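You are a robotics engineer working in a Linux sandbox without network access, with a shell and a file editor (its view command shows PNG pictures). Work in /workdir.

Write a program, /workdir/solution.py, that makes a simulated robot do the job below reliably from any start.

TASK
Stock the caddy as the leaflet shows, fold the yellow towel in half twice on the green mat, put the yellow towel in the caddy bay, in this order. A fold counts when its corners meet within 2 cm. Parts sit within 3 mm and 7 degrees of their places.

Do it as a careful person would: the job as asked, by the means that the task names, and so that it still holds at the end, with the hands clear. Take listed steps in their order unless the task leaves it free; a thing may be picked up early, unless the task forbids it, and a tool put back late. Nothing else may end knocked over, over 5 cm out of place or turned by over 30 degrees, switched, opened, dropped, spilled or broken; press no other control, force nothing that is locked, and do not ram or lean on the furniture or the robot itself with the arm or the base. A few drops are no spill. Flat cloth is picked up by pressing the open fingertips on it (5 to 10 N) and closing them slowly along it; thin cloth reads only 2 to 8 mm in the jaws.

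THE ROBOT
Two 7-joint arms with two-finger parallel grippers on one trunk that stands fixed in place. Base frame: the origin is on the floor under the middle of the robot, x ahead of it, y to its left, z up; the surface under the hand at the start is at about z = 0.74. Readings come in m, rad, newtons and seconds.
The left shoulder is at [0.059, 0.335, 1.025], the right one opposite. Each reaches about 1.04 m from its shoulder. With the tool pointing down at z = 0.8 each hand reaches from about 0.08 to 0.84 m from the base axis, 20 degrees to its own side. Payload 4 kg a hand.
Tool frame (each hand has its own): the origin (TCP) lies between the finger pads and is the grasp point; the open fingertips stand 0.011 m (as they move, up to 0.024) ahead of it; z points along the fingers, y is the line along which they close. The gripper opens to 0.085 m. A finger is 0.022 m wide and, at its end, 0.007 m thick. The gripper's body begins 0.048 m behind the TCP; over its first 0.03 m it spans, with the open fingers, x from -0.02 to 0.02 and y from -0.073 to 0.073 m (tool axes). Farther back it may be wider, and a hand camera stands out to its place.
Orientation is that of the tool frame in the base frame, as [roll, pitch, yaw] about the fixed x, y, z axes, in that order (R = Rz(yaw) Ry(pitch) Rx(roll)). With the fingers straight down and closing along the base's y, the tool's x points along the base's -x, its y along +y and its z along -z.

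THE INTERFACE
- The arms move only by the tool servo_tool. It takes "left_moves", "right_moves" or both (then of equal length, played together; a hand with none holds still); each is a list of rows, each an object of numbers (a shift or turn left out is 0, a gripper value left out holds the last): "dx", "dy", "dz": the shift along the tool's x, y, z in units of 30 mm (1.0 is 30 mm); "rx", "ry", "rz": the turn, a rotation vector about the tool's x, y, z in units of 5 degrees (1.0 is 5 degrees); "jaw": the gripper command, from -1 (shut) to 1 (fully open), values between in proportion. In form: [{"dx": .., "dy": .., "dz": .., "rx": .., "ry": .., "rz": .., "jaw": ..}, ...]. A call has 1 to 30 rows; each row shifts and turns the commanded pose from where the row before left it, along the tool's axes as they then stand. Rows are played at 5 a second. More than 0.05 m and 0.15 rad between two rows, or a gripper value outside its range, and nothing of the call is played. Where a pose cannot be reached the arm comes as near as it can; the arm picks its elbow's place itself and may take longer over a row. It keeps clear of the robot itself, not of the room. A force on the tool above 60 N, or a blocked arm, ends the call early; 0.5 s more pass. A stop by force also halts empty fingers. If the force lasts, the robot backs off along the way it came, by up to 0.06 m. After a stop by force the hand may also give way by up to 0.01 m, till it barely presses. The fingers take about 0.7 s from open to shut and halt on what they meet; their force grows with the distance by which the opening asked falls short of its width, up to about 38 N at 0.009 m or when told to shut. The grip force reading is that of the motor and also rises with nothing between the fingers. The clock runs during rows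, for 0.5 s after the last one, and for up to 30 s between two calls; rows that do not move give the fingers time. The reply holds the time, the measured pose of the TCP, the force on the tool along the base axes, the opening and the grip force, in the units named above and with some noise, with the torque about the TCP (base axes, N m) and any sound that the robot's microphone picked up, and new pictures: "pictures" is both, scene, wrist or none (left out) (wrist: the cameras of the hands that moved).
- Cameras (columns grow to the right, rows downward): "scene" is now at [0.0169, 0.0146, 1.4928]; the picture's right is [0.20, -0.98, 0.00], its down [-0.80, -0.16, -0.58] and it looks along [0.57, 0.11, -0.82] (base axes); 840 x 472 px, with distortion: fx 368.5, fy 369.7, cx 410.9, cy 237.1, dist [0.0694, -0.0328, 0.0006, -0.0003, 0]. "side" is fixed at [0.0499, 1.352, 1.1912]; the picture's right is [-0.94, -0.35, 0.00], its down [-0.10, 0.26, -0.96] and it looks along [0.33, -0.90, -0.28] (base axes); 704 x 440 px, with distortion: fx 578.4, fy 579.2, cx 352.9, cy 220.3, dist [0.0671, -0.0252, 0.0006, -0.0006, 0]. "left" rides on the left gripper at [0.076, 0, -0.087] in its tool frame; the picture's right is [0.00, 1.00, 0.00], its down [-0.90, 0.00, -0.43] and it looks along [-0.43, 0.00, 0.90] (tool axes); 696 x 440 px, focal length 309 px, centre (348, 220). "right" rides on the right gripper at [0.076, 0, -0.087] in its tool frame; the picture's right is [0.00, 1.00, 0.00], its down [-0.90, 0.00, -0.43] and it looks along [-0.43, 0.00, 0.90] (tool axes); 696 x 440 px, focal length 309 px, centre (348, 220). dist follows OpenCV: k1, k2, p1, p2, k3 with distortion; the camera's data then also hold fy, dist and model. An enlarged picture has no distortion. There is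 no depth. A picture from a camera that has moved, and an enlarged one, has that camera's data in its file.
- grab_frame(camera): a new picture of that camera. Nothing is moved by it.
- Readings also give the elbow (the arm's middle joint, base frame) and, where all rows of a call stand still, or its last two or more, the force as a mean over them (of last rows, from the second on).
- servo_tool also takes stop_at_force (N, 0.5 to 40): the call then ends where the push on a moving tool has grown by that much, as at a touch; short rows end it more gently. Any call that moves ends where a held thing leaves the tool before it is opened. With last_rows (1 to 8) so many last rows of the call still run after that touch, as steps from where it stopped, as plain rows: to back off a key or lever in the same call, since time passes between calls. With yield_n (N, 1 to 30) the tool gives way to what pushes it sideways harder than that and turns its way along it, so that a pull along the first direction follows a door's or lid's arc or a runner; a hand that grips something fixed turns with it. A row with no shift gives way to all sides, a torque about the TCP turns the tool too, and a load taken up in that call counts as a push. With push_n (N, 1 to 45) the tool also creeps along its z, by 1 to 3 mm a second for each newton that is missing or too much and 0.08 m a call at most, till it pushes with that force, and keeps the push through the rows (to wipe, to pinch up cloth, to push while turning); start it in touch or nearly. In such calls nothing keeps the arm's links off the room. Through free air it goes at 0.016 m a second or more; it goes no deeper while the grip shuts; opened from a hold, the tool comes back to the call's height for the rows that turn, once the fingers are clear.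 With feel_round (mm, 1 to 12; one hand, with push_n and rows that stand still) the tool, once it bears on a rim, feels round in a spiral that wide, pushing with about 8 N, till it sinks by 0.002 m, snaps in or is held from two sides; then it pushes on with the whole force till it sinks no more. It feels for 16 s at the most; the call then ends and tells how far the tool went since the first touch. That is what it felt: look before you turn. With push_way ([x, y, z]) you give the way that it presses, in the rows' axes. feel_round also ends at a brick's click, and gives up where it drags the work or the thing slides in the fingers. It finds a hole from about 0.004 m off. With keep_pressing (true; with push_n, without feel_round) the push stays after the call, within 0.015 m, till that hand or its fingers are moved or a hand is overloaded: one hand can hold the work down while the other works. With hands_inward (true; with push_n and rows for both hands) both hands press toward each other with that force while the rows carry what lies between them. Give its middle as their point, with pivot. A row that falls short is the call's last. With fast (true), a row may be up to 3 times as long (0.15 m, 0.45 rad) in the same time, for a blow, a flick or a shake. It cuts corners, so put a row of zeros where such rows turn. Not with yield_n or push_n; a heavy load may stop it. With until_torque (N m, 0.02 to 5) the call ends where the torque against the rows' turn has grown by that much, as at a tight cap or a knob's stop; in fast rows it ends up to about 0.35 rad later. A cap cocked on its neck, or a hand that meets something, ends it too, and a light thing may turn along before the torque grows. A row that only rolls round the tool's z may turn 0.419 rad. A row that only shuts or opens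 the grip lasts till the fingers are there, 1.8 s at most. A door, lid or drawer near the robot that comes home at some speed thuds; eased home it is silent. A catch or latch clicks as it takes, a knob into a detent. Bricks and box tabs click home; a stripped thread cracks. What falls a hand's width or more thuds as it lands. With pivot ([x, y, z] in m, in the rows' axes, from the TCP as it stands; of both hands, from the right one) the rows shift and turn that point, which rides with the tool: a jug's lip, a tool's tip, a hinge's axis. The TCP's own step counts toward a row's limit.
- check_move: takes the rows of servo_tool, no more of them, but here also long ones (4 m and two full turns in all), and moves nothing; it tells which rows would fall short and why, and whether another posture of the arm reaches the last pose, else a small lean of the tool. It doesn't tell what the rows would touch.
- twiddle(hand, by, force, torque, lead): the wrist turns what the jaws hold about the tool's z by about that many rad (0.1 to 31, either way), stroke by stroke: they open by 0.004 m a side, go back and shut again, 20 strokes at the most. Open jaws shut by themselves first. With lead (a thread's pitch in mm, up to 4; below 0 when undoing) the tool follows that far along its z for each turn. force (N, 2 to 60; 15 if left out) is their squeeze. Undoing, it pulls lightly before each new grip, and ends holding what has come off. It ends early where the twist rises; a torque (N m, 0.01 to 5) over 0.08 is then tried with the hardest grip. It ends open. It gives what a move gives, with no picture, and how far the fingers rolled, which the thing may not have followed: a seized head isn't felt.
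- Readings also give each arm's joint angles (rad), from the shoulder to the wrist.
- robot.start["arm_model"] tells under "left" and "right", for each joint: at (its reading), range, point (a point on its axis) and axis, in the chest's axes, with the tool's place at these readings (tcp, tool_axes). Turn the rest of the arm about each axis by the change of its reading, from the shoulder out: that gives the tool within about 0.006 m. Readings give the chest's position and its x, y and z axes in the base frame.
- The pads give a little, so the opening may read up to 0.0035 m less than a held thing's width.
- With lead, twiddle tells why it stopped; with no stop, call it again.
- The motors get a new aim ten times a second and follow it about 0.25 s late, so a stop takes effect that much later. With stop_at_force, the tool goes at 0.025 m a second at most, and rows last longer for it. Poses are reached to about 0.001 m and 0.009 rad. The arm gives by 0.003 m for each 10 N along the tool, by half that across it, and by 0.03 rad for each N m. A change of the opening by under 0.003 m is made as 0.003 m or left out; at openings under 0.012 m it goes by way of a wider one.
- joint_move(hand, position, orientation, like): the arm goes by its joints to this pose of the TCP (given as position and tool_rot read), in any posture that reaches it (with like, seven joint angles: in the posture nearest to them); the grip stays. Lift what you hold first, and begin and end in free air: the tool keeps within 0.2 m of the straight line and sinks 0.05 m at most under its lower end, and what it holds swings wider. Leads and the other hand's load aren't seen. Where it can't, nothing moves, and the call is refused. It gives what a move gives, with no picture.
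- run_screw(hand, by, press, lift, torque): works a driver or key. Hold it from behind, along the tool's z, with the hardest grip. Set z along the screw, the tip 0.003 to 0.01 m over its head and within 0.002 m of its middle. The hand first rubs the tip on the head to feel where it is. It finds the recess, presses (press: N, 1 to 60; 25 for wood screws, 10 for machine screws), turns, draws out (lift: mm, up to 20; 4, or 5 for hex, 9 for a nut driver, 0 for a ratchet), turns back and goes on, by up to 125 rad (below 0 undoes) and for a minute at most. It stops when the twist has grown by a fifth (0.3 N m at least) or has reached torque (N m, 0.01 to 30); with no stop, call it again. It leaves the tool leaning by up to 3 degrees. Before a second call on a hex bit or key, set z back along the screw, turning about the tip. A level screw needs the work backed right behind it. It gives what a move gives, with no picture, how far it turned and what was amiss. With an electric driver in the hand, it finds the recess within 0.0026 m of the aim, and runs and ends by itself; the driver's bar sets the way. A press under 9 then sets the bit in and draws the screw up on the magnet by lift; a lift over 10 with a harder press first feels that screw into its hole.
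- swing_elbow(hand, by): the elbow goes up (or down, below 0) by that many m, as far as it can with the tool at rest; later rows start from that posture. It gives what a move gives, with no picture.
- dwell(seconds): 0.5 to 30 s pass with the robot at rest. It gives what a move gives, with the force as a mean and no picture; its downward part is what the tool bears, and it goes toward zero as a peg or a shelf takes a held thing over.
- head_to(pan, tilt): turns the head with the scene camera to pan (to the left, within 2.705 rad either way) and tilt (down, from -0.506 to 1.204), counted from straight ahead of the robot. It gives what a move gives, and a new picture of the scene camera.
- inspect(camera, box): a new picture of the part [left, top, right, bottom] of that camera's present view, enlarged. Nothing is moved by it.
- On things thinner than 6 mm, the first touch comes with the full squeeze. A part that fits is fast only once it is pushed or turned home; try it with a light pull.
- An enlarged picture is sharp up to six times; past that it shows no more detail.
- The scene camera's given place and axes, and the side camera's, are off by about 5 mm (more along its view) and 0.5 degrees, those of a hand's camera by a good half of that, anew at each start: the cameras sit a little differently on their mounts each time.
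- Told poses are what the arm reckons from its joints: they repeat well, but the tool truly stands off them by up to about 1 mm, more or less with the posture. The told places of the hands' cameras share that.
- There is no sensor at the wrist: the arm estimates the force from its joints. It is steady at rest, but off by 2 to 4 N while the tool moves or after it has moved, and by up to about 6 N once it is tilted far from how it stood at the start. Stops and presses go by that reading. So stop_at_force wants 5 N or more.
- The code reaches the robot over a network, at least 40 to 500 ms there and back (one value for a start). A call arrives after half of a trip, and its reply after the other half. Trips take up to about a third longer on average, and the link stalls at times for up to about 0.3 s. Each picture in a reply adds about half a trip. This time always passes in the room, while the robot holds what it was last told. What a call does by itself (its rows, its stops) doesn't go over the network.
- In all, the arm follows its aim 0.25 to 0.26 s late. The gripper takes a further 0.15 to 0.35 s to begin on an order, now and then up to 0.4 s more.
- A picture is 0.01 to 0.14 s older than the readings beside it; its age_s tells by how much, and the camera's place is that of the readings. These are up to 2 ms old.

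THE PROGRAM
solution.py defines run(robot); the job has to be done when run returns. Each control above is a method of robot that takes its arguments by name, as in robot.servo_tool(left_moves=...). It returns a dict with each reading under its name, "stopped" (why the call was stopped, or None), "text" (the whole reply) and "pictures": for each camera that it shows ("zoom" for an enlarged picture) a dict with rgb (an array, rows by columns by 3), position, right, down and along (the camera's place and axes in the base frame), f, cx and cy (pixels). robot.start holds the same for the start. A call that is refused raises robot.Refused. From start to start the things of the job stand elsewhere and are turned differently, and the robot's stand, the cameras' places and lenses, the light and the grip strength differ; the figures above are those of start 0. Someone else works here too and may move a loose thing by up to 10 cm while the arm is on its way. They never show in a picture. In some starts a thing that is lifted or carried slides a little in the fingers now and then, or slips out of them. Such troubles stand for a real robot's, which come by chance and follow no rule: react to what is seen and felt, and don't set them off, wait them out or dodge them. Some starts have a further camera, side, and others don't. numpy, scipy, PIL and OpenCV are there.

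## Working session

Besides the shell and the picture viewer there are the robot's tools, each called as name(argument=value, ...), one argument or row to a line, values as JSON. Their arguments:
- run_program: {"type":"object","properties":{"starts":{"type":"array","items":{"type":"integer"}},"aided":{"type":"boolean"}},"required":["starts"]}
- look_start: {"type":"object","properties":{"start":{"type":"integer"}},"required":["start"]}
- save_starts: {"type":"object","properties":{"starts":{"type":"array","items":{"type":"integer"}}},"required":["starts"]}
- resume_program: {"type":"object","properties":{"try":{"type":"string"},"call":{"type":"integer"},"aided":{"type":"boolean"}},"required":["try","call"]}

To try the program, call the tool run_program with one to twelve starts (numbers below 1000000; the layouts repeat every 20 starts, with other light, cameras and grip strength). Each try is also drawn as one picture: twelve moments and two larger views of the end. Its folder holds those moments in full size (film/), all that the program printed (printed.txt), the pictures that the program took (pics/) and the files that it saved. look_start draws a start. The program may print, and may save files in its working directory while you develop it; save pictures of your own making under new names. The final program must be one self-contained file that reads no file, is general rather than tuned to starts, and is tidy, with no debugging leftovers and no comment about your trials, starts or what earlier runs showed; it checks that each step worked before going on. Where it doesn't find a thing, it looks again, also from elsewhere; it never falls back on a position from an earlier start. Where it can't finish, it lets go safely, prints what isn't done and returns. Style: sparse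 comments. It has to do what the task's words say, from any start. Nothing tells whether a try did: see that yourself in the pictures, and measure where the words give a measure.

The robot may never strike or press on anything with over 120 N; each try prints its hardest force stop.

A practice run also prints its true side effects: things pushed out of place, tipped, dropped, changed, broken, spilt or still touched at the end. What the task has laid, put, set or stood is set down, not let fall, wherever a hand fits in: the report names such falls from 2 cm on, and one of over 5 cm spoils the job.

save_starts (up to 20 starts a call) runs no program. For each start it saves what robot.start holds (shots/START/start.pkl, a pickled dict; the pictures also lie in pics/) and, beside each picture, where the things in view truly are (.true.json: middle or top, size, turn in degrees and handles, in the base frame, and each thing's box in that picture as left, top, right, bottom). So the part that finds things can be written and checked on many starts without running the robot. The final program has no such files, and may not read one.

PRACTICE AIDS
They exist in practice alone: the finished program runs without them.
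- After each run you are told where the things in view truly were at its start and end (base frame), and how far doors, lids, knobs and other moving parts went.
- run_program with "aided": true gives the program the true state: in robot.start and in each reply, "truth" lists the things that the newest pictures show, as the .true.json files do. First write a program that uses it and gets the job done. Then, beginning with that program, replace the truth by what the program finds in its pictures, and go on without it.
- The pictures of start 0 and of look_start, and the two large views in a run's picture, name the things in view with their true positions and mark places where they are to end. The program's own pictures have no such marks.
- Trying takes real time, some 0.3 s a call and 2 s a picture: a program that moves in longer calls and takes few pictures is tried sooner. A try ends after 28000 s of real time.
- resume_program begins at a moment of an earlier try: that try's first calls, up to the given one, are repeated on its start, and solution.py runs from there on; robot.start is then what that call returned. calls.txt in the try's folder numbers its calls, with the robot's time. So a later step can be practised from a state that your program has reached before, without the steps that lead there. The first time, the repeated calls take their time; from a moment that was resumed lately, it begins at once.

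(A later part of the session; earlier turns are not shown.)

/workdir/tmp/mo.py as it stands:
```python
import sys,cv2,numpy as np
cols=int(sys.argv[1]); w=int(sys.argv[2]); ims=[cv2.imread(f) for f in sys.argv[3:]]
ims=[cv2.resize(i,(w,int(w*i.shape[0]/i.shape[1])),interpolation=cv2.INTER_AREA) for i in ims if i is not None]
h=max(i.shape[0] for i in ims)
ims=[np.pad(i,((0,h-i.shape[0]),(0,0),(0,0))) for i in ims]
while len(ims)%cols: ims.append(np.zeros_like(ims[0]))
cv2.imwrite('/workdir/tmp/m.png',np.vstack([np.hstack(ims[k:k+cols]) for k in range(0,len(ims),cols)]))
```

```bash
cd /workdir && cat src/towel.py | tail -n +361
```

```text
        else:
            grips, way, taut = self.choose_pair(cloth) if self.let_go_at else (None, None, False)
        if grips:
            drawing("it%02d" % self.round, self.view, cloth, [g.tip for g in grips.values()])
            self.spread(cloth, grips, way, taut, folded)
        else:
            self.shake_out(cloth, folded or self.round and self.dice.random() < 0.4)

    def recover(self):
        """Puts down whatever the hands still hold and lifts them clear."""
        if any(map(self.holds_cloth, HANDS)):
            held = [h for h in HANDS if self.jaw[h] < -0.99]
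            if len(held) == 2:
                return self.lay_out(Bar(self))
        self.rise([h for h in HANDS if self.pos(h)[2] < 0.95] or HANDS)


def facing(quad, way):
    """The corners anticlockwise, beginning with the two on the side that faces this way."""
    return max((np.roll(quad, k, 0) for k in range(4)), key=lambda q: unit(q[0] + q[1] - q[2] - q[3]) @ way)


def bare(whole, top, xy, way, lanes, percentile):
    """By how much the top layer stays short of the outline this way."""
    return max(0.0, np.percentile([whole.reach(xy, way, [lane]) - top.reach(xy, way, [lane]) for lane in lanes], percentile))


class Folder(Spreader):
    """Folds the flat towel by lifting it along the fold line and laying the hanging halves down on each other."""

    def line_grips(self, quad):
        """Top grips at both ends of the line that halves the quad from side to side, closing across that line."""
        a, b, c, d = facing(quad, Y)
        ends = (a + b) / 2, (c + d) / 2
        swing, closing = wrap(np.pi / 2 - bearing(ends[0] - ends[1])), -left_of(unit(ends[0] - ends[1]))
        ways = [Grip(xy + 0.021 * unit(quad.mean(0) - xy) - 0.022 * closing, closing, 0.044).ways(h, self.posts(), swing) for h, xy in zip(HANDS, ends)]
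        grips, _ = best_pair(*ways)
        if not grips:
            raise Lost
        return grips

    def centre_grip(self, hand, grip, inset, length=0.0):
        """Moves a hovering grip to the middle of its edge; what the edge lacks of length is rucked up at its far end."""
        inward = left_of(grip.closing) * (-1 if hand == "left" else 1)
        xy = grip.xy + grip.w / 2 * grip.closing
        cloth = self.close_look(hand, xy, 0.2)
        if not cloth.found:
            raise Lost
        edge = xy - inward * cloth.reach(xy, -inward, np.outer(np.linspace(-0.025, 0.025, 6), grip.closing))
        ahead, behind = (cloth.reach(edge, s * grip.closing, np.outer(np.linspace(0.012, 0.05, 8), inward)) for s in (1, -1))
        middle = edge + inset * inward + (ahead - behind + max(length - ahead - behind, 0) * grip.closing[0]) / 2 * grip.closing
        log("   centre", hand, "moved", mm([(middle - xy) @ grip.closing, (middle - xy) @ inward]), "edge", mm(ahead + behind))
        if abs((middle - xy) @ grip.closing) > 0.025 or norm(middle - xy) > 0.045:
            raise Lost
        grip.xy = middle - grip.w / 2 * grip.closing

    def unpinch(self, hands):
        """Opens with the fingertips pressed on, which strokes the ridge flat."""
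        self.play({h: [{"jaw": 2 * w / MAX_OPEN - 1} for w in (0.012, 0.012, 0.012, 0.012, 0.02, 0.028, 0.036, 0.044, 0.044, 0.044)] for h in hands}, push_n=4)
        self.go({h: [(self.pos(h) + 0.03 * UP,)] for h in hands}, speed=0.1)

    def pinch_line(self, grips):
        """A hand that stays empty tries again while the other holds on."""
        empty = grips
        for _ in range(3):
            self.gather(empty)
            self.go({h: [(self.pos(h) + z / 1000 * UP, None, 0.0) for z in (1, 1.5, 2, 2.5, 3, 3.5, 4, 4)] for h in empty})
            log("   pinched line", [self.width(h) for h in grips])
            empty = {h: grip for h, grip in grips.items() if not self.holds_cloth(h)}
            if not empty:
                return
            self.unpinch(empty)
        if len(empty) < len(grips):
            self.unpinch(set(grips) - set(empty))
        raise Lost

    def drag(self, shifts):
        """Presses the fingertips, which nearly touch, on the top layer and draws it along."""
        rows = {}
        for h, shift in shifts.items():
            still = {"jaw": self.jaw[h]}
            rows[h] = [still] * 5 + [dict(still, **dict(zip(("dx", "dy", "dz"), self.rot(h).T @ at(shift, 0) / 4 / 0.03)))] * 4
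        self.play(rows, push_n=6)
        log("   dragged", [(round(1000 * (self.fingertips(h)[2] - MAT), 1), round(self.force(h)[2], 1)) for h in shifts])
        self.go({h: [(self.pos(h) + 0.03 * UP,)] for h in shifts}, speed=0.1)

    def first_fold(self, cloth):
        grips = self.line_grips(cloth.quad())
        self.hover(grips)
        length = max(SIDES, key=lambda side: abs(side - norm(grips["left"].xy - grips["right"].xy) - 0.042))
        for h in HANDS:
            self.centre_grip(h, grips[h], 0.021, length)
            grips[h].xy = grips[h].xy + V["strip"] / 2 * grips[h].closing
        aims(self, grips)
        self.pinch_line(grips)
        bar, drop = Bar(self), length / 2 - 0.017
        end = np.array([max(self.mat[0] - 0.14, 0.42), self.mat[1] - 0.035])
        bar.go((bar.middle, drop + 0.03), speed=0.1)
        bar.lay(end, -X, drop, 0.15, 0.008, np.pi / 2, sink=0.035)
        self.let_go({h: -X for h in HANDS}, 0.016, 0.025)
        gaps(self, "fold1", X, Y, True)

    def nudge(self, xy, shift, height):
        log("   nudge", mm(shift))
        yaw, posts = outward("left", xy) + np.pi, self.posts()
        p, R = posture("left", xy, height, yaw, posts)
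        if not self.fly("left", p + 0.045 * UP, R, 0.012):
            raise Lost
        self.move("left", p, speed=0.06)
        self.drag({"left": shift})

    def stack(self, corner, u, v, view):
        """The tips of the outline and the top layer's corner, at a corner whose sides face u and v."""
        way = unit(u + v)
        whole, top = self.layers("left", view, corner - 0.03 * way)
        tips = [whole.farthest(unit(way + k * (u - v))) for k in (0.35, 0, -0.35)]
        inset = sum(a * bare(whole, top, tips[1], a, np.outer(np.linspace(0.02, 0.05, 7), -b), 70) for a, b in ((u, v), (v, u)))
        return np.array(tips), min(top.farthest(way) + 0.002 * way, tips[1] - inset, key=lambda p: p @ way)

    def check_half(self, cloth, slack):
        """The nudges that the once folded towel still needs, or None if it is past nudging."""
        a, b, c, d = facing(cloth.quad(), X)
        out, (width, length) = unit(a + b - c - d), cloth.box()
        if not (0.145 < width < 0.19 and 0.285 < length < 0.36):
            return None
        nudges, middle = [], (a + b) / 2
        for corner in (a, b):
            side = unit(corner - middle)
            tips, top = self.stack(corner, out, side, self.view)
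            shift = tips[1] - 0.003 * unit(out + side) - top
            log("   half", "top", mm([(top - tips[1]) @ out, (top - tips[1]) @ side]), "tip", mm([(tips[1] - corner) @ out, (tips[1] - corner) @ side]), "tips", mm(norm(tips[0] - tips[2])))
            if norm(corner - tips[1]) > 0.018 + slack or norm(shift) > 0.06:
                return None
            if norm(shift) > 0.011 + slack:
                nudges.append((top - 0.022 * unit(out + side), shift))
        return nudges

    def check_square(self, cloth, view, slack, limit, way=Y):
        """The same for the twice folded towel, whose corners lie far and to the left."""
        a, b, c, d = facing(cloth.quad(), way)
        out, side = unit(a + b - c - d), unit(a + d - b - c)
        depth = norm(a + b - c - d) / 2
        log("   square", mm(cloth.box()), "depth", mm(depth - self.depth))
        if cloth.box()[0] < 0.14 or cloth.box()[1] > 0.19 + slack or abs(depth - self.depth - 0.003) > 0.014 + slack:
            return None
        tips, top = self.stack(a, out, side, view)
        points = np.r_[tips, [top]]
        spread = np.linalg.norm(points[:, None] - points, axis=-1)
        log("   square", "top", mm([(top - tips[1]) @ out, (top - tips[1]) @ side]), "tips", mm(spread[:3, :3].max()), "all", mm(spread.max()), "tip", mm([(tips[1] - a) @ out, (tips[1] - a) @ side]))
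        if spread[:3, :3].max() > 0.015 + slack or spread.max() > 0.032:
            return None
        return [(top - 0.022 * unit(out + side), tips[1] - 0.003 * unit(out + side) - top)] if spread.max() > limit + slack else []

    def plough(self, cloth, xy, out, side, slant):
        """A grip at the corner near xy that closes against out, turned toward the corner's middle line by slant."""
        closing = -unit(out + slant * side)
        return Grip(cloth.corner(xy, out, side) - 0.011 * (1 - slant) * side - 0.005 * closing, closing, V["w"], 0.1)

    def second_fold(self, cloth):
        """Takes both layers at the right end and lays them over on the left end."""
        a, b, c, d = facing(cloth.quad(), -Y)
        out = unit(a + b - c - d)
        ends, sides = {"left": b, "right": a}, {"left": left_of(out), "right": -left_of(out)}
        slants = {"left": V["slant"], "right": 0}
        grips, _ = best_pair(*(self.plough(cloth, ends[h], out, sides[h], slants[h]).ways(h, self.posts(), side_cost=k) for h, k in zip(HANDS, (10.0, 1.0))))
        if not grips:
            raise Lost
        log("   ploughs", [(round(g.yaw, 2), g.side) for g in grips.values()])
        self.hover(grips)
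        for h, grip in grips.items():
            close = self.close_look(h, ends[h], 0.08)
            if not close.found or norm(close.corner(ends[h], out, sides[h]) - ends[h]) > 0.025:
                raise Lost
            grip.xy = self.plough(close, ends[h], out, sides[h], slants[h]).xy
        aims(self, grips)
        self.clamp(grips, 20, V["dip"])
        hanging(self)
        zoom(self, "left", "zh%02d" % self.round)
        corner = cloth.corner(c, -out, sides["left"])
        bar = Bar(self)
        start, self.depth = bar.middle, cloth.box()[1] / 2
        inset = (cloth.corner(b, out, sides["left"]) - self.fingertips("left")[:2]) @ sides["left"]
        end = corner + V["short"] * out - (inset + bar.length / 2) * sides["left"]
        radius = self.depth - 0.03
        arc = [((start + end) / 2 + np.cos(t) * (start - end) / 2, 0.015 + 0.85 * radius * np.sin(t)) for t in np.radians((30, 60, 90, 120, 150, 170))]
        bar.go(*arc, (end, 0.009), speed=0.09)
        gaps(self, "laid", Y, X, True)
        zoom(self, "left", "zl%02d" % self.round)
        self.let_go({h: -out for h in HANDS}, 0.016, V["sweep"])
        gaps(self, "fold2", Y, X, True)

    def clamp(self, grips, lift=12, dip=0.004):
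        """The inner fingertip holds the layers down while the outer one ploughs in under their edge."""
        self.go({h: [g.heeled(g.w, z, dip) for z in (0.035, 0.009)] for h, g in grips.items()}, speed=0.1)
        self.go({h: [(*g.heeled(g.w, 0.009, dip), g.w)] * 5 for h, g in grips.items()}, push_n=6)
        rest = {h: self.pos(h)[2] - g.heeled(g.w, 0, dip)[0][2] for h, g in grips.items()}
        paths = {h: [(*g.heeled(w, rest[h], dip), w) for w in np.linspace(g.w, 0.014, 6)[1:]] for h, g in grips.items()}
        self.go(paths, push_n=6)
        log("   rest", [(round(1000 * rest[h], 1), round(1000 * (self.pos(h)[2] - g.heeled(0.014, 0, dip)[0][2]), 1), round(self.force(h)[2], 1)) for h, g in grips.items()])
        steps = ((0, 0.5), (2, 1), (4, 1.5), (4, 1.5), (4, 2), (4, 2), (4, lift / 2), (4, lift))
        self.go({h: [(self.pos(h) + at(k * g.closing, z) / 1000, None, 0.0) for k, z in steps] for h, g in grips.items()})
        self.check_hold(grips)

    def take_square(self, cloth):
        """Grips the folded towel near both ends of its closed edge, which faces the caddy."""
        quad, lanes = cloth.quad(), np.linspace(-0.01, 0.01, 3)
        k = np.argmin((quad + np.roll(quad, -1, 0))[:, 1])
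        along = unit(quad[(k + 1) % 4] - quad[k])
        inward = left_of(along)
        front = cloth.centre - (cloth.reach(cloth.centre, -inward, np.outer(lanes, along)) - 0.025) * inward

        def toe(cloth, hand):
            side, inset = (along, 0.021) if hand == "left" else (-along, 0.017)
            xy = front + side * (cloth.reach(front, side, np.outer(lanes, inward)) - inset)
            return xy - inward * (cloth.reach(xy, -inward, np.outer(0.7 * lanes, along)) + 0.007)

        def top(cloth):
            return toe(cloth, "right") + 0.02 * inward - 0.006 * along

        ways = Grip(toe(cloth, "left"), inward, 0.034, 0.22).ways("left", self.posts(), 0.3), Grip(top(cloth), along, 0.036).ways("right", self.posts(), 0.3)
        grips = best_pair(*ways, 0.03)[0] or best_pair(*ways, 0.01)[0]
        if not grips:
            raise Lost
        log("   clamp", [(round(g.yaw, 2), g.side) for g in grips.values()])
        self.hover(grips)
        for h, grip in grips.items():
            close = self.cloth_in(self.look(h), Plan(cloth.centre, 0.14, 0.001, MAT + 0.005))
            xy = close.found and (toe(close, h) if h == "left" else top(close))
            if not close.found or norm(xy - grip.xy) > 0.02:
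                raise Lost
            log("   toe moved", mm([(xy - grip.xy) @ inward, (xy - grip.xy) @ along]))
            grip.xy = xy
        self.clamp({"left": grips["left"]}, 4, 0.0055)
        self.pinch_line({"right": grips["right"]})

    def carry(self, cloth):
        """Draws the folded towel over the caddy's wall into the bay; its tail never hangs free, which would shift the layers."""
        self.take_square(cloth)
        gaps(self, "clamped", Y, X, True)
        zoom(self, "left", "zc%02d" % self.round)
        bar = Bar(self)
        stops = [(placed(self.caddy, BAY + (-0.002, y)), height) for y, height in ((0.19, 0.045), (0.14, 0.072), (0.09, 0.075), (0.0, 0.055), (-0.055, 0.016))]
        bar.go(*stops[:3], angle=self.caddy[2], speed=0.07)
        gaps(self, "over", Y, X, True)
        bar.go(*stops[3:], speed=0.07)
        gaps(self, "down", Y, X, True)
        self.let_go({h: -left_of(heading(self.caddy[2])) for h in HANDS}, 0.02, 0.0)

    def look_in_bay(self):
        bay = at(placed(self.caddy, BAY), FLOOR)
        self.park("right")
        self.fly("left", *eye_pose("left", bay, outward("left", bay) + np.pi, 0.3, -0.06), MAX_OPEN)
        self.view = self.look("left")
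        return self.cloth_in(self.view, Plan(bay, 0.2, 0.001, MAT + 0.006))

    def lies_in_bay(self):
        for attempt in range(4):
            cloth = self.look_in_bay()
            drawing("it9%d" % attempt, self.view, cloth)
            gaps(self, "in bay", Y, X)
            if not cloth.found or (np.abs(local(self.caddy, cloth.rim) - BAY) > BAY_HALF + 0.004).any():
                return False
            nudges = self.check_square(cloth, self.view, self.slack(), 0.017 if attempt > 1 else 0.011)
            if True:
                return True
            self.nudge(*nudges[0], 0.008)

    def slack(self):
        return min(0.0015 * max(self.unfoldings - 2, 0), 0.005)

    def next_step(self, cloth):
        """Takes the towel one step further from what it looks like now; True once it lies folded in the bay."""
        if self.folds:
            folds, self.folds = self.folds, 0
            nudges = self.check_half(cloth, self.slack()) if folds == 1 else self.check_square(cloth, self.view, self.slack(), 0.014 if self.tries < 2 else 0.017)
            self.tries += 1
            if nudges is None or self.tries > 5:
                self.unfoldings += 1
                return self.flatten(cloth, folds)
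            self.folds = folds
            for xy, shift in nudges:
                self.nudge(xy, shift, 0.002 + 0.002 * folds)
            if nudges:
                return False
            if folds == 2:
                self.carry(cloth)
                self.folds = 0
                return self.lies_in_bay()
            self.second_fold(cloth)
            self.folds, self.tries = 2, 0
            return False
        (short, stray), share = cloth.flaws(), cloth.area / AREA
        ease = min(0.0005 * max(self.flips - 4, 0), 0.003)
        if not (share > 0.985 - 3 * ease and short.max() < 0.0095 + ease and stray < 0.013 + ease):
            return False if share > 0.92 and self.smooth(cloth) else self.flatten(cloth, False)
        try:
            self.first_fold(cloth)
        except Lost:
            self.refusals += 1
            if self.refusals % 2 or any(map(self.holds_cloth, HANDS)):
                raise
            return self.flatten(self.survey_towel(), False)
        self.folds, self.flips, self.tries = 1, 0, 0

    def fold(self):
        self.dice, self.let_go_at, self.laid, self.ironed = np.random.default_rng(0), [], X, []
        self.folds = self.flips = self.tries = self.unfoldings = self.refusals = 0
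        for self.round in range(ROUNDS):
            cloth = self.survey_towel()
            if not cloth.found:
                raise Unfinished("the towel was not found")
            if progress(self, cloth):
                return
            try:
                if self.next_step(cloth):
                    return
            except Lost:
                self.recover()
        raise Unfinished("the towel is not folded")
```

```bash
cd /workdir && cat src/base.py src/see.py
```

```text
import copy
import functools
import itertools

import cv2
import numpy as np
from scipy import ndimage
from scipy.optimize import least_squares
from scipy.spatial.transform import Rotation as Rot

HANDS = ("left", "right")
DOWN = np.diag([-1.0, 1.0, -1.0])
MAX_OPEN = 0.085
UP = np.array([0.0, 0.0, 1.0])
SHOULDER = {"left": np.array([0.059, 0.335, 1.025]), "right": np.array([0.059, -0.335, 1.025])}
ROLL_SIGN = {"left": -1, "right": 1}
UPPER_ARM, FOREARM, WRIST_TO_TCP = 0.421, 0.314, 0.31


def unit(v):
    v = np.asarray(v, float)
    return v / (np.linalg.norm(v) + 1e-12)


def norm(v):
    return float(np.linalg.norm(v))


def wrap(a):
    return (a + np.pi) % (2 * np.pi) - np.pi


def heading(a):
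    return np.array([np.cos(a), np.sin(a)])


def bearing(v):
    return float(np.arctan2(v[1], v[0]))


def at(xy, z):
    return np.array([xy[0], xy[1], z], float)


def turn(axis, angle):
    return Rot.from_rotvec(unit(axis) * angle).as_matrix()


def down(yaw, lean=(0.0, 0.0)):
    """Fingers down, leaning toward the level vector lean by its length; at yaw 0 the camera is on the robot's side."""
    return Rot.from_rotvec([lean[1], -lean[0], 0.0]).as_matrix() @ turn(UP, yaw) @ DOWN


def yaw_lean(R):
    lean = unit(R[:2, 2]) * np.arccos(np.clip(-R[2, 2], -1, 1))
    upright = Rot.from_rotvec([lean[1], -lean[0], 0.0]).as_matrix().T @ R
    return float(np.arctan2(-upright[0, 1], upright[1, 1])), lean


def outward(hand, p):
    return bearing(np.asarray(p)[:2] - SHOULDER[hand][:2])


def elbow_and_wrist(hand, p, R):
    wrist = p - WRIST_TO_TCP * R[:, 2]
    v = wrist - SHOULDER[hand]
    d = norm(v)
    slope = np.arcsin(v[2] / d) + np.arccos(np.clip((d * d + UPPER_ARM ** 2 - FOREARM ** 2) / (2 * d * UPPER_ARM), -1, 1))
    return SHOULDER[hand] + UPPER_ARM * at(unit(v[:2]) * np.cos(slope), np.sin(slope)), wrist


def in_reach(hand, p, R, margin=0.03):
    elbow, wrist = elbow_and_wrist(hand, p, R)
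    return 0.27 < norm(wrist - SHOULDER[hand]) < UPPER_ARM + FOREARM - margin and unit(wrist - elbow) @ R[:, 2] > np.cos(1.9)


def arm_balls(hand, p, R):
    elbow, wrist = elbow_and_wrist(hand, p, R)
    return np.c_[np.r_[np.linspace(SHOULDER[hand], elbow, 6), np.linspace(elbow, wrist, 5)], np.linspace(0.1, 0.06, 11)]


def reaching(hand, p, yaw, lean=(0.0, 0.0)):
    """This orientation, leaning outward or inward by as much as it takes to reach p."""
    for extra in sorted(np.arange(-1.2, 1.2, 0.04), key=abs):
        R = down(yaw, np.asarray(lean) + extra * heading(outward(hand, p)))
        if in_reach(hand, np.asarray(p, float), R):
            return R
    return down(yaw, lean)


def tip(w):
    """How far the fingertips stand ahead of the TCP at this opening."""
    return 0.011 + 0.055 * (np.sqrt(1 - ((w / 2 - 0.005) / 0.057) ** 2) - 0.753)


def hand_balls(p, R, w):
    """Fingers, gripper, cameras and wrist as rows of centre and radius; the fingers come first."""
    balls = [(0, s * (w / 2 + 0.004), z, 0.012) for z in (0.005, -0.012) for s in (-1, 1)]
    for s in (-1, 1):
        balls += [(0, s * (w / 2 + 0.008), -0.03, 0.017), (0, s * (w / 4 + 0.034), -0.06, 0.02), (0.055, s * 0.028, -0.152, 0.025)]
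    balls += [(0, 0, -0.09, 0.04), (0, 0, -0.13, 0.042), (0, 0, -0.18, 0.042), (0, 0, -0.24, 0.055), (0, 0, -0.31, 0.07)]
    balls = np.array(balls + [(0.076, 0, -0.1, 0.02)])
    return np.c_[p + balls[:, :3] @ R.T, balls[:, 3]]


def gap_to_posts(balls, posts):
    """The least distance to upright cylinders given as rows of x, y, radius, top."""
    if not len(posts):
        return 1.0
    posts = np.asarray(posts, float)
    aside = np.linalg.norm(balls[:, None, :2] - posts[:, :2], axis=-1) - posts[:, 2]
    above = balls[:, None, 2] - posts[:, 3]
    return float((np.hypot(np.maximum(aside, 0), np.maximum(above, 0)) - balls[:, None, 3]).min())


def gap_between(a, b):
    return float((np.linalg.norm(a[:, None, :3] - b[:, :3], axis=-1) - a[:, None, 3] - b[:, 3]).min())


def roll(hand, p, yaw):
    """The last joint's turn from its natural place; its stops lie near half a turn either way."""
    return wrap(yaw - outward(hand, p) - np.pi)


def unwound(hand, p, R):
    """A pose as position, yaw and lean, with the yaw counted so that the last joint never has to pass its stop."""
    yaw, lean = yaw_lean(R)
    return np.r_[p, outward(hand, p) + (yaw - outward(hand, p)) % (2 * np.pi), lean]


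def eye_pose(hand, target, yaw, distance, ahead=0.03):
    """A pose within reach from which the hand's camera has the target in view."""
    for lean in sorted(np.arange(-0.8, 1.2, 0.04), key=abs):
        R = down(yaw, lean * heading(outward(hand, target)))
        p = target - R @ [ahead, 0, distance]
        if in_reach(hand, p, R):
            break
    return p, R


class View:
    """A picture with its camera."""

    def __init__(self, pic):
        self.rgb = np.ascontiguousarray(pic["rgb"])
        self.pos = np.array(pic["position"], float)
        u, _, vt = np.linalg.svd(np.array([pic["right"], pic["down"], pic["along"]], float).T)
        self.R = u @ vt
        self.K = np.array([[pic["f"], 0, pic["cx"]], [0, pic.get("fy", pic["f"]), pic["cy"]], [0, 0, 1]], float)
        self.dist = np.array(pic.get("dist", np.zeros(5)), float)

    def corrected(self, error):
        view = copy.copy(self)
        view.pos, view.R = self.pos + self.R @ error[:3], self.R @ Rot.from_rotvec(error[3:]).as_matrix()
        return view

    def project(self, points):
        c = (np.asarray(points, float) - self.pos) @ self.R
        z = np.maximum(c[..., 2], 1e-3)
        x, y = c[..., 0] / z, c[..., 1] / z
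        if self.dist.any():
            k1, k2, p1, p2, k3 = self.dist
            r2 = x * x + y * y
            q = np.minimum(r2, 2.5)
            s = 1 + q * (k1 + q * (k2 + q * k3))
            x, y = x * s + 2 * p1 * x * y + p2 * (r2 + 2 * x * x), y * s + p1 * (r2 + 2 * y * y) + 2 * p2 * x * y
        return np.stack([self.K[0, 0] * x + self.K[0, 2], self.K[1, 1] * y + self.K[1, 2]], -1)

    def rays(self, pixels):
        px = np.asarray(pixels, float)
        n = cv2.undistortPoints(px.reshape(-1, 1, 2), self.K, self.dist).reshape(-1, 2)
        d = np.c_[n, np.ones(len(n))] @ self.R.T
        return (d / np.linalg.norm(d, axis=1, keepdims=True)).reshape(px.shape[:-1] + (3,))

    def on_level(self, pixels, z):
        d = self.rays(pixels)
        return self.pos + d * ((z - self.pos[2]) / d[..., 2:3])

    def sample(self, points, image=None):
        px = self.project(points).astype(np.float32)
        return cv2.remap(self.rgb if image is None else image, px[..., 0], px[..., 1], cv2.INTER_LINEAR)


class Body:
    """The robot with its last readings."""

    def __init__(self, robot):
        self.robot = robot
        self.state = {}
        self.note(robot.start)
        self.jaw = {h: 2 * min(self.width(h), MAX_OPEN) / MAX_OPEN - 1 for h in HANDS}

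    def note(self, reply):
        self.state.update(reply)
        return reply

    def pos(self, hand):
        return np.array(self.state[hand + "_position"], float)

    def rot(self, hand):
        return Rot.from_euler("xyz", self.state[hand + "_tool_rot"]).as_matrix()

    def width(self, hand):
        return self.state[hand + "_gripper_width"]

    def force(self, hand):
        return np.array(self.state[hand + "_force"], float)

    def joints(self, hand):
        return np.array(self.state[hand + "_joint angles"], float)

    def leaning(self, hand, p):
        """The pose at p with the hand turned as it is, as far as that is in reach."""
        return p, reaching(hand, p, *yaw_lean(self.rot(hand)))

    def rows(self, paths, speed=0.2, spin=0.7):
        """Rows through each hand's waypoints (position, orientation, opening); None keeps a value."""
        now = {}
        for h in paths:
            yaw, lean = yaw_lean(self.rot(h))
            by_joint = np.pi + ROLL_SIGN[h] * self.joints(h)[6] + outward(h, self.pos(h))
            now[h] = np.r_[self.pos(h), by_joint + wrap(yaw - by_joint), lean, self.jaw[h]]
        out = {h: [] for h in paths}
        for points in zip(*paths.values()):
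            goal, n = {}, 1.0
            for h, point in zip(paths, points):
                p, R, w = (tuple(point) + (None, None))[:3]
                g = goal[h] = now[h].copy()
                if p is not None:
                    g[:3] = p
                if R is not None:
                    g[:6] = unwound(h, g[:3], R)
                if w is not None:
                    g[6] = np.clip(2 * w / MAX_OPEN - 1, -1, 1)
                d = g - now[h]
                n = max(n, 5 * norm(d[:3]) / speed, 5 * (abs(d[3]) + norm(d[4:6])) / spin)
            for h in paths:
                line = np.linspace(now[h], goal[h], int(np.ceil(n - 1e-6)) + 1)
                for a, b in zip(line, line[1:]):
                    Ra, Rb = down(a[3], a[4:6]), down(b[3], b[4:6])
                    step = np.r_[Ra.T @ (b - a)[:3] / 0.03, Rot.from_matrix(Ra.T @ Rb).as_rotvec(degrees=True) / 5, b[6]]
                    out[h].append(dict(zip(("dx", "dy", "dz", "rx", "ry", "rz", "jaw"), map(float, step))))
            now = goal
        return out

    def play(self, rows, pictures=None, **options):
        n = len(next(iter(rows.values())))
        for i in range(0, n, 30):
            call = {h + "_moves": r[i:i + 30] for h, r in rows.items()}
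            if pictures and i + 30 >= n:
                call["pictures"] = pictures
            reply = self.note(self.robot.servo_tool(**call, **options))
            for h, r in rows.items():
                self.jaw[h] = r[i:i + 30][-1]["jaw"]
            if reply["stopped"]:
                break
        return reply

    def go(self, paths, speed=0.2, spin=0.7, **options):
        return self.play(self.rows(paths, speed, spin), **options)

    def move(self, hand, p=None, R=None, w=None, **options):
        return self.go({hand: [(p, R, w)]}, **options)


class Plan:
    """A level grid of points round a centre; rows run along x and columns along y."""

    def __init__(self, centre, half, step, z):
        self.n = 2 * int(half / step) + 1
        self.step, self.z = step, z
        self.origin = np.asarray(centre[:2], float) - step * (self.n // 2)
        i, j = np.mgrid[:self.n, :self.n]
        self.points = np.dstack([self.origin[0] + step * i, self.origin[1] + step * j, np.full(i.shape, z)])

    def xy(self, cols_rows):
        return self.origin + self.step * np.asarray(cols_rows, float)[..., ::-1]

    def cell(self, xy):
        return ((np.asarray(xy, float)[..., :2] - self.origin) / self.step)[..., ::-1]

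    def fill(self, polygon):
        mask = np.zeros((self.n, self.n), np.uint8)
        cv2.fillPoly(mask, [np.round(16 * self.cell(polygon)).astype(np.int32)], 1, shift=4)
        return mask > 0


def disc(r):
    return cv2.getStructuringElement(cv2.MORPH_ELLIPSE, (2 * r + 1, 2 * r + 1))


def opened(mask, r):
    return cv2.morphologyEx(mask.astype(np.uint8), cv2.MORPH_OPEN, disc(r)) > 0


def closed(mask, r):
    return cv2.morphologyEx(mask.astype(np.uint8), cv2.MORPH_CLOSE, disc(r)) > 0


def grown(mask, r):
    return (cv2.dilate if r > 0 else cv2.erode)(mask.astype(np.uint8), disc(abs(r))) > 0


def largest(mask):
    labels, n = ndimage.label(mask)
    return labels == 1 + np.argmax(np.bincount(labels.ravel())[1:]) if n else mask


def outline(mask):
    contours = cv2.findContours(mask.astype(np.uint8), cv2.RETR_EXTERNAL, cv2.CHAIN_APPROX_NONE)[0]
    return max(contours, key=len)[:, 0].astype(float)


def chroma(rgb, blur=1.0):
    """Log ratios red over green and green over blue, and the brightness."""
    f = cv2.GaussianBlur(rgb.astype(np.float32), (0, 0), blur) + 4
    return np.log(f[..., 0] / f[..., 1]), np.log(f[..., 1] / f[..., 2]), f.mean(-1)
```

```bash
cd /workdir && cat src/cloth.py exp/dbg.py
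```

```text
MAT_HALF = np.array([0.22, 0.21])
SIDES = np.array([0.298, 0.326])
AREA = 0.295 * 0.32


def left_of(v):
    return np.array([-v[1], v[0]])


def find_mat(view):
    """The middle of the green mat, and how well it matches."""
    plan = Plan((0.55, 0.2), 0.55, 0.004, MAT)
    rg, _, light = chroma(view.sample(plan.points), 0.6)
    green = np.clip((0.1 - rg) / 0.08, 0, 1) * (light > 15)
    offset = np.abs(Plan((0, 0), 0.26, plan.step, 0).points[..., :2]) - MAT_HALF
    inner, outer = ((offset.max(-1) // 0.03 == k).astype(np.float32) for k in (-1, 0))
    score = cv2.filter2D(green, -1, inner / inner.sum() - outer / outer.sum(), borderType=cv2.BORDER_CONSTANT)
    return plan.points.reshape(-1, 3)[score.argmax(), :2], float(score.max())


def mat_colour(view, mat, like=None):
    """The mat's colour in this picture; like is its colour in a picture that showed all of it."""
    rg, gb, light = chroma(view.sample(Plan(mat, 0.19, 0.004, MAT).points), 0.5)
    seen = np.stack([rg, gb], -1)[light > 15]
    green = seen[seen[:, 0] < np.percentile(seen[:, 0], 10) + 0.06] if like is None else seen[(np.abs(seen - like) < (0.13, 0.25)).all(1)]
    return np.median(green, 0) if like is None or len(green) > 100 else like


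def yellow(view, plan, mat, green):
    rgb = view.sample(plan.points)
    rg, gb, _ = chroma(rgb)
    rg, gb = rg - green[0], gb - green[1]
    on_mat = (np.abs(plan.points[..., :2] - mat) < MAT_HALF - 0.015).all(-1)
    mask = (gb > 0.42) & (rg > 0.12) & (rg < 0.65) | on_mat & (rg > 0.18) & (gb > 0.15)
    # The towel's shadow has its hue too, but little of its glow.
    glow = cv2.GaussianBlur(rgb[..., 0].astype(np.float32) - rgb[..., 2], (0, 0), 1.0)
    mask &= glow > 0.25 * np.median(glow[mask]) if mask.any() else False
    return ndimage.binary_fill_holes(largest(closed(opened(mask, 2), 2)))


def seams(rgb):
    """How strongly a thin line or a sharp step shows at each pixel."""
    light = np.log(rgb[..., :2].astype(np.float32).mean(-1) + 8)
    grid, best = np.mgrid[-14:15, -14:15].T, 0
    for angle in np.arange(16) * np.pi / 16:
        u, v = grid @ heading(angle) / 7, grid @ left_of(heading(angle)) / 1.4
        bell = np.exp(-(u * u + v * v) / 2)
        line, step = (cv2.filter2D(light, -1, k / np.abs(k).sum()) for k in (bell * (v * v - np.average(v * v, weights=bell)), bell * v))
        best = np.maximum(best, np.hypot(1.3 * line, 0.7 * step))
    return best


def top_layer(view, cloth):
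    """The largest part of the cloth that no edge of a layer crosses."""
    strength = view.sample(cloth.plan.points, seams(view.rgb))
    strength /= np.median(strength[cloth.depth > min(0.004, cloth.depth.max() / 2)])
    labels, _ = ndimage.label(strength > 2)
    free = cloth.mask & ~np.isin(labels, labels[strength > 3.5])
    return Cloth(grown(largest(grown(free, -10)), 15), cloth.plan)


class Cloth:
    """The outline of a mask on a level plan, anticlockwise in steps of 2 mm."""

    def __init__(self, mask, plan):
        self.mask, self.plan = mask, plan
        self.area = self.mask.sum() * plan.step ** 2
        self.found = self.area > 0.0006
        if not self.found:
            return
        self.depth = ndimage.distance_transform_edt(self.mask) * plan.step
        rim = ndimage.gaussian_filter1d(plan.xy(outline(self.mask)), 1.5, axis=0, mode="wrap")
        if np.sum(rim[:, 0] * np.roll(rim[:, 1], -1) - rim[:, 1] * np.roll(rim[:, 0], -1)) < 0:
            rim = rim[::-1]
        run = np.r_[0, np.cumsum(np.linalg.norm(np.diff(rim, axis=0), axis=1))]
        self.rim = np.c_[tuple(np.interp(np.arange(0, run[-1], 0.002), run, c) for c in rim.T)]
        self.centre = plan.points[self.mask][:, :2].mean(0)

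    def inside(self, xy):
        c = self.plan.cell(xy)
        return ndimage.map_coordinates(self.depth, [c[..., 1], c[..., 0]], order=1)

    def bend(self, k):
        """The left turn of the outline at each point, between chords of k points."""
        a, b = self.rim - np.roll(self.rim, k, 0), np.roll(self.rim, -k, 0) - self.rim
        return np.arctan2(a[:, 0] * b[:, 1] - a[:, 1] * b[:, 0], (a * b).sum(1))

    def tips(self):
        """Points that stick out: index on the outline, and how much each is like a free corner."""
        near, mid, far = self.bend(6), self.bend(14), self.bend(30)
        both = near + mid
        peaks = np.flatnonzero((both == ndimage.maximum_filter1d(both, 21, mode="wrap")) & (both > 0.7))
        odd = ((near - 1.4) ** 2 + (mid - 1.5) ** 2 + (far - 1.55) ** 2) / 0.35 ** 2
        return [(i, float(np.exp(-odd[i] / 2))) for i in peaks]

    def inward(self, i):
        n = len(self.rim)
        return left_of(unit(self.rim[(i + 14) % n] - self.rim[i - 14]))

    def stray(self, i, j):
        """How far the outline from i on to j strays from a straight line."""
        part = np.roll(self.rim, -i, 0)[:(j - i) % len(self.rim) + 1]
        return float(np.abs((part - part[0]) @ left_of(unit(part[-1] - part[0]))).max())

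    def farthest(self, way, near=None, reach=1.0):
        """The point of the outline that lies farthest this way, within reach of near; None if there is none."""
        rim = self.rim[np.linalg.norm(self.rim - (self.centre if near is None else near), axis=1) < reach] if self.found else []
        return rim[np.argmax(rim @ way)] if len(rim) else None

    def edge_before(self, xy, inward):
        """Where a fingertip that slides inward through xy first meets the cloth."""
        along, aside = (self.rim - xy) @ inward, (self.rim - xy) @ left_of(inward)
        lane = (np.abs(aside) < 0.011) & (along > -0.04) & (along < 0.02)
        return xy + inward * (along[lane].min() if lane.any() else -0.008)

    def foothold(self, corner, closing, w):
        """The point nearest to the corner at which both fingertips rest on cloth."""
        grid = corner + np.mgrid[-0.07:0.07:0.002, -0.07:0.07:0.002].reshape(2, -1).T
        tips = np.array([s * (w / 2 + 0.003) * closing + t * left_of(closing) for s in (-1, 1) for t in (-0.007, 0.007)])
        lack = np.maximum(0.003 - self.inside(grid[:, None] + tips), 0).sum(1)
        return grid[np.argmin(np.linalg.norm(grid - corner, axis=1) + 12 * lack)]

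    def legs(self, i):
        """Where the straight stretches of the outline on both sides of point i end."""
        n = len(self.rim)
        reach = [max(k for k in range(5, min(155, n // 2), 5) if k == 5 or self.stray(*(i, (i + s * k) % n)[::s]) < 0.007) for s in (1, -1)]
        return (i + reach[0]) % n, (i - reach[1]) % n

    def quad(self):
        """The corners, anticlockwise, of the four straight lines along the middle parts of the outline's sides."""
        angle = np.radians(cv2.minAreaRect(self.rim.astype(np.float32))[2])
        ends = [np.argmax(self.rim @ heading(angle + np.pi / 4 + k * np.pi / 2)) for k in range(4)]
        lines = []
        for i, j in zip(np.roll(ends, 1), ends):
            n = max((j - i) % len(self.rim), 5)
            vx, vy, x, y = cv2.fitLine(np.roll(self.rim, -i, 0)[n // 8:n - n // 8].astype(np.float32), cv2.DIST_L1, 0, 1e-4, 1e-4).ravel()
            lines.append(np.cross((x, y, 1), (x + vx, y + vy, 1)))
        corners = np.cross(lines, np.roll(lines, -1, 0))
        return corners[:, :2] / (corners[:, 2:] + 1e-12)

    def flaws(self):
        """How far the outline stays short of each of these corners, and how far it strays from the lines at most."""
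        quad = self.quad()
        stray = max(abs(cv2.pointPolygonTest(quad.astype(np.float32), tuple(map(float, p)), True)) for p in self.rim)
        return np.linalg.norm(self.rim - quad[:, None], axis=-1).min(1), stray

    def reach(self, xy, way, lanes):
        """How far the cloth reaches this way from xy, as the median over lanes given by their shifts from xy."""
        found = []
        for shift in lanes:
            d = self.rim - xy - shift
            found += [(d @ way)[np.abs(d @ left_of(way)) < 0.002].max(initial=-1)]
        return float(np.median(found))

    def corner(self, xy, u, v):
        """Where the edges that face u and v meet, near xy."""
        inner = xy - 0.03 * (u + v)
        return inner + sum(p * self.reach(inner, p, np.outer(np.linspace(-0.012, 0.012, 5), q)) for p, q in ((u, v), (v, u)))

    def box(self):
        """The sides of the smallest rectangle round it, short one first."""
        return np.sort(cv2.minAreaRect(self.rim.astype(np.float32))[1])

    def frame(self, way):
        """The corners of the flat towel's rectangle that fits the outline best; where it could slide, it overhangs toward way."""
        base, half, best = np.radians(cv2.minAreaRect(self.rim.astype(np.float32))[2]), SIDES / 2 + 0.001, (-np.inf,)
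        for angle in base + np.radians(np.add.outer((0, 90), np.arange(-10, 10.1, 0.5)).ravel()):
            axes = np.array([heading(angle), left_of(heading(angle))])
            q = self.rim @ axes.T
            low, high = np.percentile(q, (5, 95), axis=0)
            for share in itertools.product((0, 0.5, 1), repeat=2):
                middle = low + half + np.array(share) * (high - low - 2 * half)
                off = (np.abs(q - middle) - half).max(1)
                score = np.mean(np.exp(-(off / 0.004) ** 2) - 30 * np.maximum(off - 0.003, 0)) + 0.1 * np.tanh((middle @ axes - self.centre) @ way / 0.008)
                if score > best[0]:
                    best = score, (middle + half * [(1, 1), (-1, 1), (-1, -1), (1, -1)]) @ axes
        return best[1]

    def lacks(self, way):
        """For each corner of that rectangle: how far the outline stays short of it, where, and in which direction."""
        nearest = [(corner, self.rim[np.linalg.norm(self.rim - corner, axis=1).argmin()]) for corner in self.frame(way)]
        return [(norm(corner - xy) * (self.inside(corner[None])[0] < 0.001), xy, unit(corner - xy)) for corner, xy in nearest]

    def lane(self, xy, out):
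        """Where a stroke that runs out near xy crosses the outline, moved aside until it starts well within the cloth."""
        for shift in sorted(np.arange(-0.03, 0.031, 0.002), key=abs):
            start = xy + shift * left_of(out) - 0.04 * out
            if self.inside(start - np.outer((0, 0.02), out)).min() > 0.016:
                return start + out * self.reach(start, out, np.outer(np.linspace(-0.004, 0.004, 3), left_of(out)))


def log(*a):
    import re
    with open("log.txt", "a") as f:
        print(re.sub(r"np.float64\(([^)]*)\)", r"\1", " ".join(map(str, a))).split("; the commanded")[0], file=f)


def thing(b, name):
    for t in b.state.get("truth", []):
        if t["name"] == name:
            return t


def towel(b):
    return thing(b, "yellow towel")


def mm(v):
    return np.round(np.asarray(v, float) * 1000).astype(int).tolist()


def show(b, tag="", hands=HANDS):
    s = b.state
    log(tag, "t", s["clock"], (s.get("stopped") or "")[:70])
    for h in hands:
        y, l = yaw_lean(b.rot(h))
        log("   ", h, mm(s[h + "_position"]), "yaw %.0f lean %.0f" % (np.degrees(y), np.degrees(norm(l))), "F", s[h + "_force"], "w", s[h + "_gripper_width"], "g", s[h + "_grasp_force"])
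    t = towel(b)
    if t:
        log("    towel", mm(t["own_corners"]), t["lies_open"], t["top_z"])


def snap(b, name, reply, cam):
    cv2.imwrite(name + ".jpg", reply["pictures"][cam]["rgb"][:, :, ::-1])


STARTS = {0: [0.508, 0.193, 1.005], 1: [0.45, 0.095, 1.029], 2: [0.453, 0.084, 1.061], 3: [0.452, 0.084, 1.046], 4: [0.527, 0.132, 0.983], 5: [0.376, 0.025, 1.019], 6: [0.446, 0.108, 1.071], 7: [0.416, 0.197, 1.076], 8: [0.447, 0.108, 1.051], 9: [0.376, 0.011, 0.992], 10: [0.437, 0.143, 1.067], 11: [0.449, 0.097, 1.047], 12: [0.454, 0.074, 1.091], 13: [0.52, 0.159, 1.017], 14: [0.455, 0.068, 1.055], 15: [0.451, 0.093, 1.083], 16: [0.514, 0.176, 1.03], 17: [0.505, 0.2, 1.036], 18: [0.375, 0.033, 1.035], 19: [0.449, 0.097, 1.035]}


def which(robot):
    return min(STARTS, key=lambda k: norm(np.subtract(STARTS[k], robot.start["left_position"])))


def drawing(name, v, c, marks=()):
    im = v.sample(c.plan.points)[:, :, ::-1].copy()
    for p in marks:
        cv2.circle(im, tuple(map(int, c.plan.cell(p))), 5, (255, 0, 0), 2)
    im = im[::-1, ::-1].copy()
    n = c.plan.n - 1
    for i, q in c.tips():
        p = (n - c.plan.cell(c.rim[i])).astype(int)
        cv2.circle(im, tuple(map(int, p)), 3, (0, 0, 255), 1)
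        cv2.putText(im, '%d' % (q * 100), (int(p[0]) + 4, int(p[1])), 0, 0.45, (255, 255, 255), 1)
    im = im[50:-50, 50:-50].copy()
    cv2.putText(im, '%.2f' % (c.area / .09), (320, 16), 0, 0.6, (255, 255, 255), 2)
    cv2.imwrite(name + ".jpg", im)


_note = Body.note


def note(self, reply):
    for line in reply.get("text", "").split("\n"):
        if not line.startswith(("clock", "left_", "right_", "chest", "head", "left joints", "right joints", "taken")) and "times; it has" not in line and "stops so far" not in line and line:
            log("      >", reply.get("clock"), line[:260])
    return _note(self, reply)


Body.note = note


def report(b):
    ts = b.state.get("truth", [])
    c = thing(b, "tractor caddy")
    if c:
        pose = np.r_[c["centre"][:2], np.radians(c["yaw"] + 90)]
        for t in ts:
            if "foot_top_z" in t and t is not c:
                d = local(pose, np.array(t["centre"][:2])) - HOLES[:, :2]
                i = np.argmin(np.linalg.norm(d, axis=1))
                log("TRUE", t["name"][:12], i, mm(d[i]), t["foot_top_z"][0], t["tilt"], t["yaw"] if "spark" in t["name"] else "")


ROUNDS = 40


def nearest_corner(b, p):
    t = towel(b)
    if not t:
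        return None
    d = np.array(t["own_corners"])[:, :len(p)] - p
    i = int(np.argmin(np.linalg.norm(d, axis=1)))
    return i, mm(d[i])


def hanging(b):
    b.note(b.robot.grab_frame(camera="scene"))
    t = towel(b)
    if t:
        log("   hanging", mm(np.array(t["own_corners"]) - [0, 0, MAT]))


def aims(b, grips):
    t = towel(b)
    if t:
        c = np.array(t["own_corners"])[:, :2]
        log("   aims", {h: [(mm((p - g.xy - g.w / 2 * g.closing) @ g.closing), mm((p - g.xy) @ left_of(g.closing))) for p in c] for h, g in grips.items()}, [(round(g.yaw, 2), g.side) for g in grips.values()])


def gaps(b, tag, way, side, fresh=False):
    if fresh:
        b.note(b.robot.grab_frame(camera="scene"))
    t = towel(b)
    if not t:
        return log("   gaps", tag, "no truth")
    c = np.array(t["own_corners"])
    d = np.linalg.norm(c[:, None] - c, axis=-1)
    q = np.c_[c[:, :2] @ way, c[:, :2] @ side, c[:, 2] - MAT]
    if d.max() < 0.1:
        o = np.argsort(q[:, 2])
        log("   gaps", tag, "max", mm(d.max()), [(int(i), mm(q[i] - q[o[0]] * [1, 1, 0])) for i in o])
    else:
        pairs = min((((0, 1), (2, 3)), ((0, 3), (1, 2))), key=lambda p: d[p[0]] + d[p[1]])
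        pairs = [sorted(p, key=lambda i: q[i, 2]) for p in sorted(pairs, key=lambda p: -q[p[0], 1])]
        log("   gaps", tag, [((int(i), int(j)), mm(q[j] - q[i])) for i, j in pairs])


def zoom(b, h, name, box=(98, 60, 598, 380)):
    r = b.note(b.robot.inspect(camera=h, box=list(box)))
    cv2.imwrite(name + ".jpg", r["pictures"]["zoom"]["rgb"][:, :, ::-1])


def corner_zoom(b, cloth, name=None, way=(1, 1)):
    import pickle
    px = b.view.project(at(cloth.farthest(unit(way)) - 0.025 * np.array(way), MAT + 0.005))
    x, y = int(np.clip(px[0], 60, 630)), int(np.clip(px[1], 40, 400))
    r = b.note(b.robot.inspect(camera="left", box=[x - 58, y - 37, x + 58, y + 37]))
    v = View(r["pictures"]["zoom"]).corrected(b.mount["left"])
    name = name or "cz%02d" % b.round
    pickle.dump((r["pictures"]["zoom"], b.mount["left"], towel(b) and towel(b)["own_corners"]), open(name + ".pkl", "wb"))
    cv2.imwrite(name + ".jpg", v.rgb[:, :, ::-1])


def true_gap(b, folds):
    c = np.array(towel(b)["own_corners"])[:, :2]
    d = np.linalg.norm(c[:, None] - c, axis=-1)
    return d.max() if folds == 2 else min(max(d[0, 1], d[2, 3]), max(d[0, 3], d[1, 2]))


def state(b, tag, cloth=None):
    """Per true corner: where it is, how far it is drawn in from the outline's ideal corner, and its height."""
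    cloth = cloth or b.survey_towel()
    t = towel(b)
    quad, (short, stray) = cloth.quad(), cloth.flaws()
    out = []
    for k in np.argsort([wrap(bearing(q - cloth.centre)) for q in quad]):
        q = quad[k]
        name = "nf"[int(q[0] > cloth.centre[0])] + "rl"[int(q[1] > cloth.centre[1])]
        if t:
            c = np.array(t["own_corners"])
            i = np.argmin(np.linalg.norm(c[:, :2] - q, axis=1))
            out.append("%s%d r%d z%d s%d" % (name, i, mm(norm(c[i, :2] - q)), mm(c[i, 2] - MAT), mm(min(short[k], 1))))
    log("  *", tag, "%.2f" % (cloth.area / AREA), mm(cloth.box()), "stray", mm(stray), " | ".join(out))
    return cloth


def corner_pics(b, tag, cloth):
    ims = []
    for q in sorted(cloth.quad(), key=lambda q: wrap(bearing(q - cloth.centre))):
        px = b.view.project(at(q + 0.02 * unit(cloth.centre - q), MAT))
        x, y = int(np.clip(px[0], 60, 630)), int(np.clip(px[1], 40, 400))
        ims.append(cv2.resize(b.robot.inspect(camera="left", box=[x - 58, y - 37, x + 58, y + 37])["pictures"]["zoom"]["rgb"][:, :, ::-1], (420, 268), interpolation=cv2.INTER_AREA))
    cv2.imwrite(tag + ".jpg", np.hstack(ims))


LIMIT = 520


def progress(b, cloth):
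    short, stray = cloth.flaws()
    t = towel(b) or {"lies_open": None, "own_corners": [0]}
    log("===", b.round, b.state["clock"], "folds", b.folds, "area %.2f" % (cloth.area / AREA), "box", mm(cloth.box()), "short", mm(np.minimum(short, 1)), "stray", mm(stray), t["lies_open"], mm(t["own_corners"]))
    drawing("it%02d" % b.round, b.view, cloth)
    if cloth.area > 0.9 * AREA:
        state(b, "", cloth)
    if b.folds:
        gaps(b, "now", Y, X)
    return b.round and b.state["clock"] > LIMIT + 80 * b.folds


def layer_picture(b, view, whole, top):
    a = view.sample(whole.plan.points)[:, :, ::-1].copy()
    for c, colour in ((whole, (0, 0, 255)), (top, (255, 0, 0))):
        if c and c.found:
            for p in c.rim:
                cv2.circle(a, tuple(map(int, whole.plan.cell(p))), 1, colour, -1)
    b.shots = getattr(b, "shots", 0) + 1
    cv2.imwrite("ly%02d_%02d.jpg" % (b.round, b.shots), a[::-1, ::-1])
```

```bash
cd /workdir && ls runs/081_start8 runs/081_start9 | head -80; python3 tmp/mo.py 4 480 runs/081_start8/tr*.jpg runs/081_start8/zh*.jpg runs/081_start9/tr*.jpg runs/081_start7/tr*.jpg
```

```text
runs/081_start8:
calls.txt
film
film.png
it00.jpg
it01.jpg
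it02.jpg
it03.jpg
it04.jpg
it05.jpg
it06.jpg
it07.jpg
it08.jpg
log.txt
ly08_01.jpg
pics
printed.txt
solution.py
tr0.jpg
tr1.jpg
tr2.jpg
tr3.jpg
tr4.jpg
zh07.jpg
zl07.jpg

runs/081_start9:
calls.txt
film
film.png
it00.jpg
it01.jpg
it02.jpg
it03.jpg
it04.jpg
it05.jpg
it06.jpg
it07.jpg
log.txt
ly07_01.jpg
pics
printed.txt
solution.py
tr0.jpg
tr1.jpg
tr2.jpg
tr3.jpg
tr4.jpg
zh06.jpg
zl06.jpg
```

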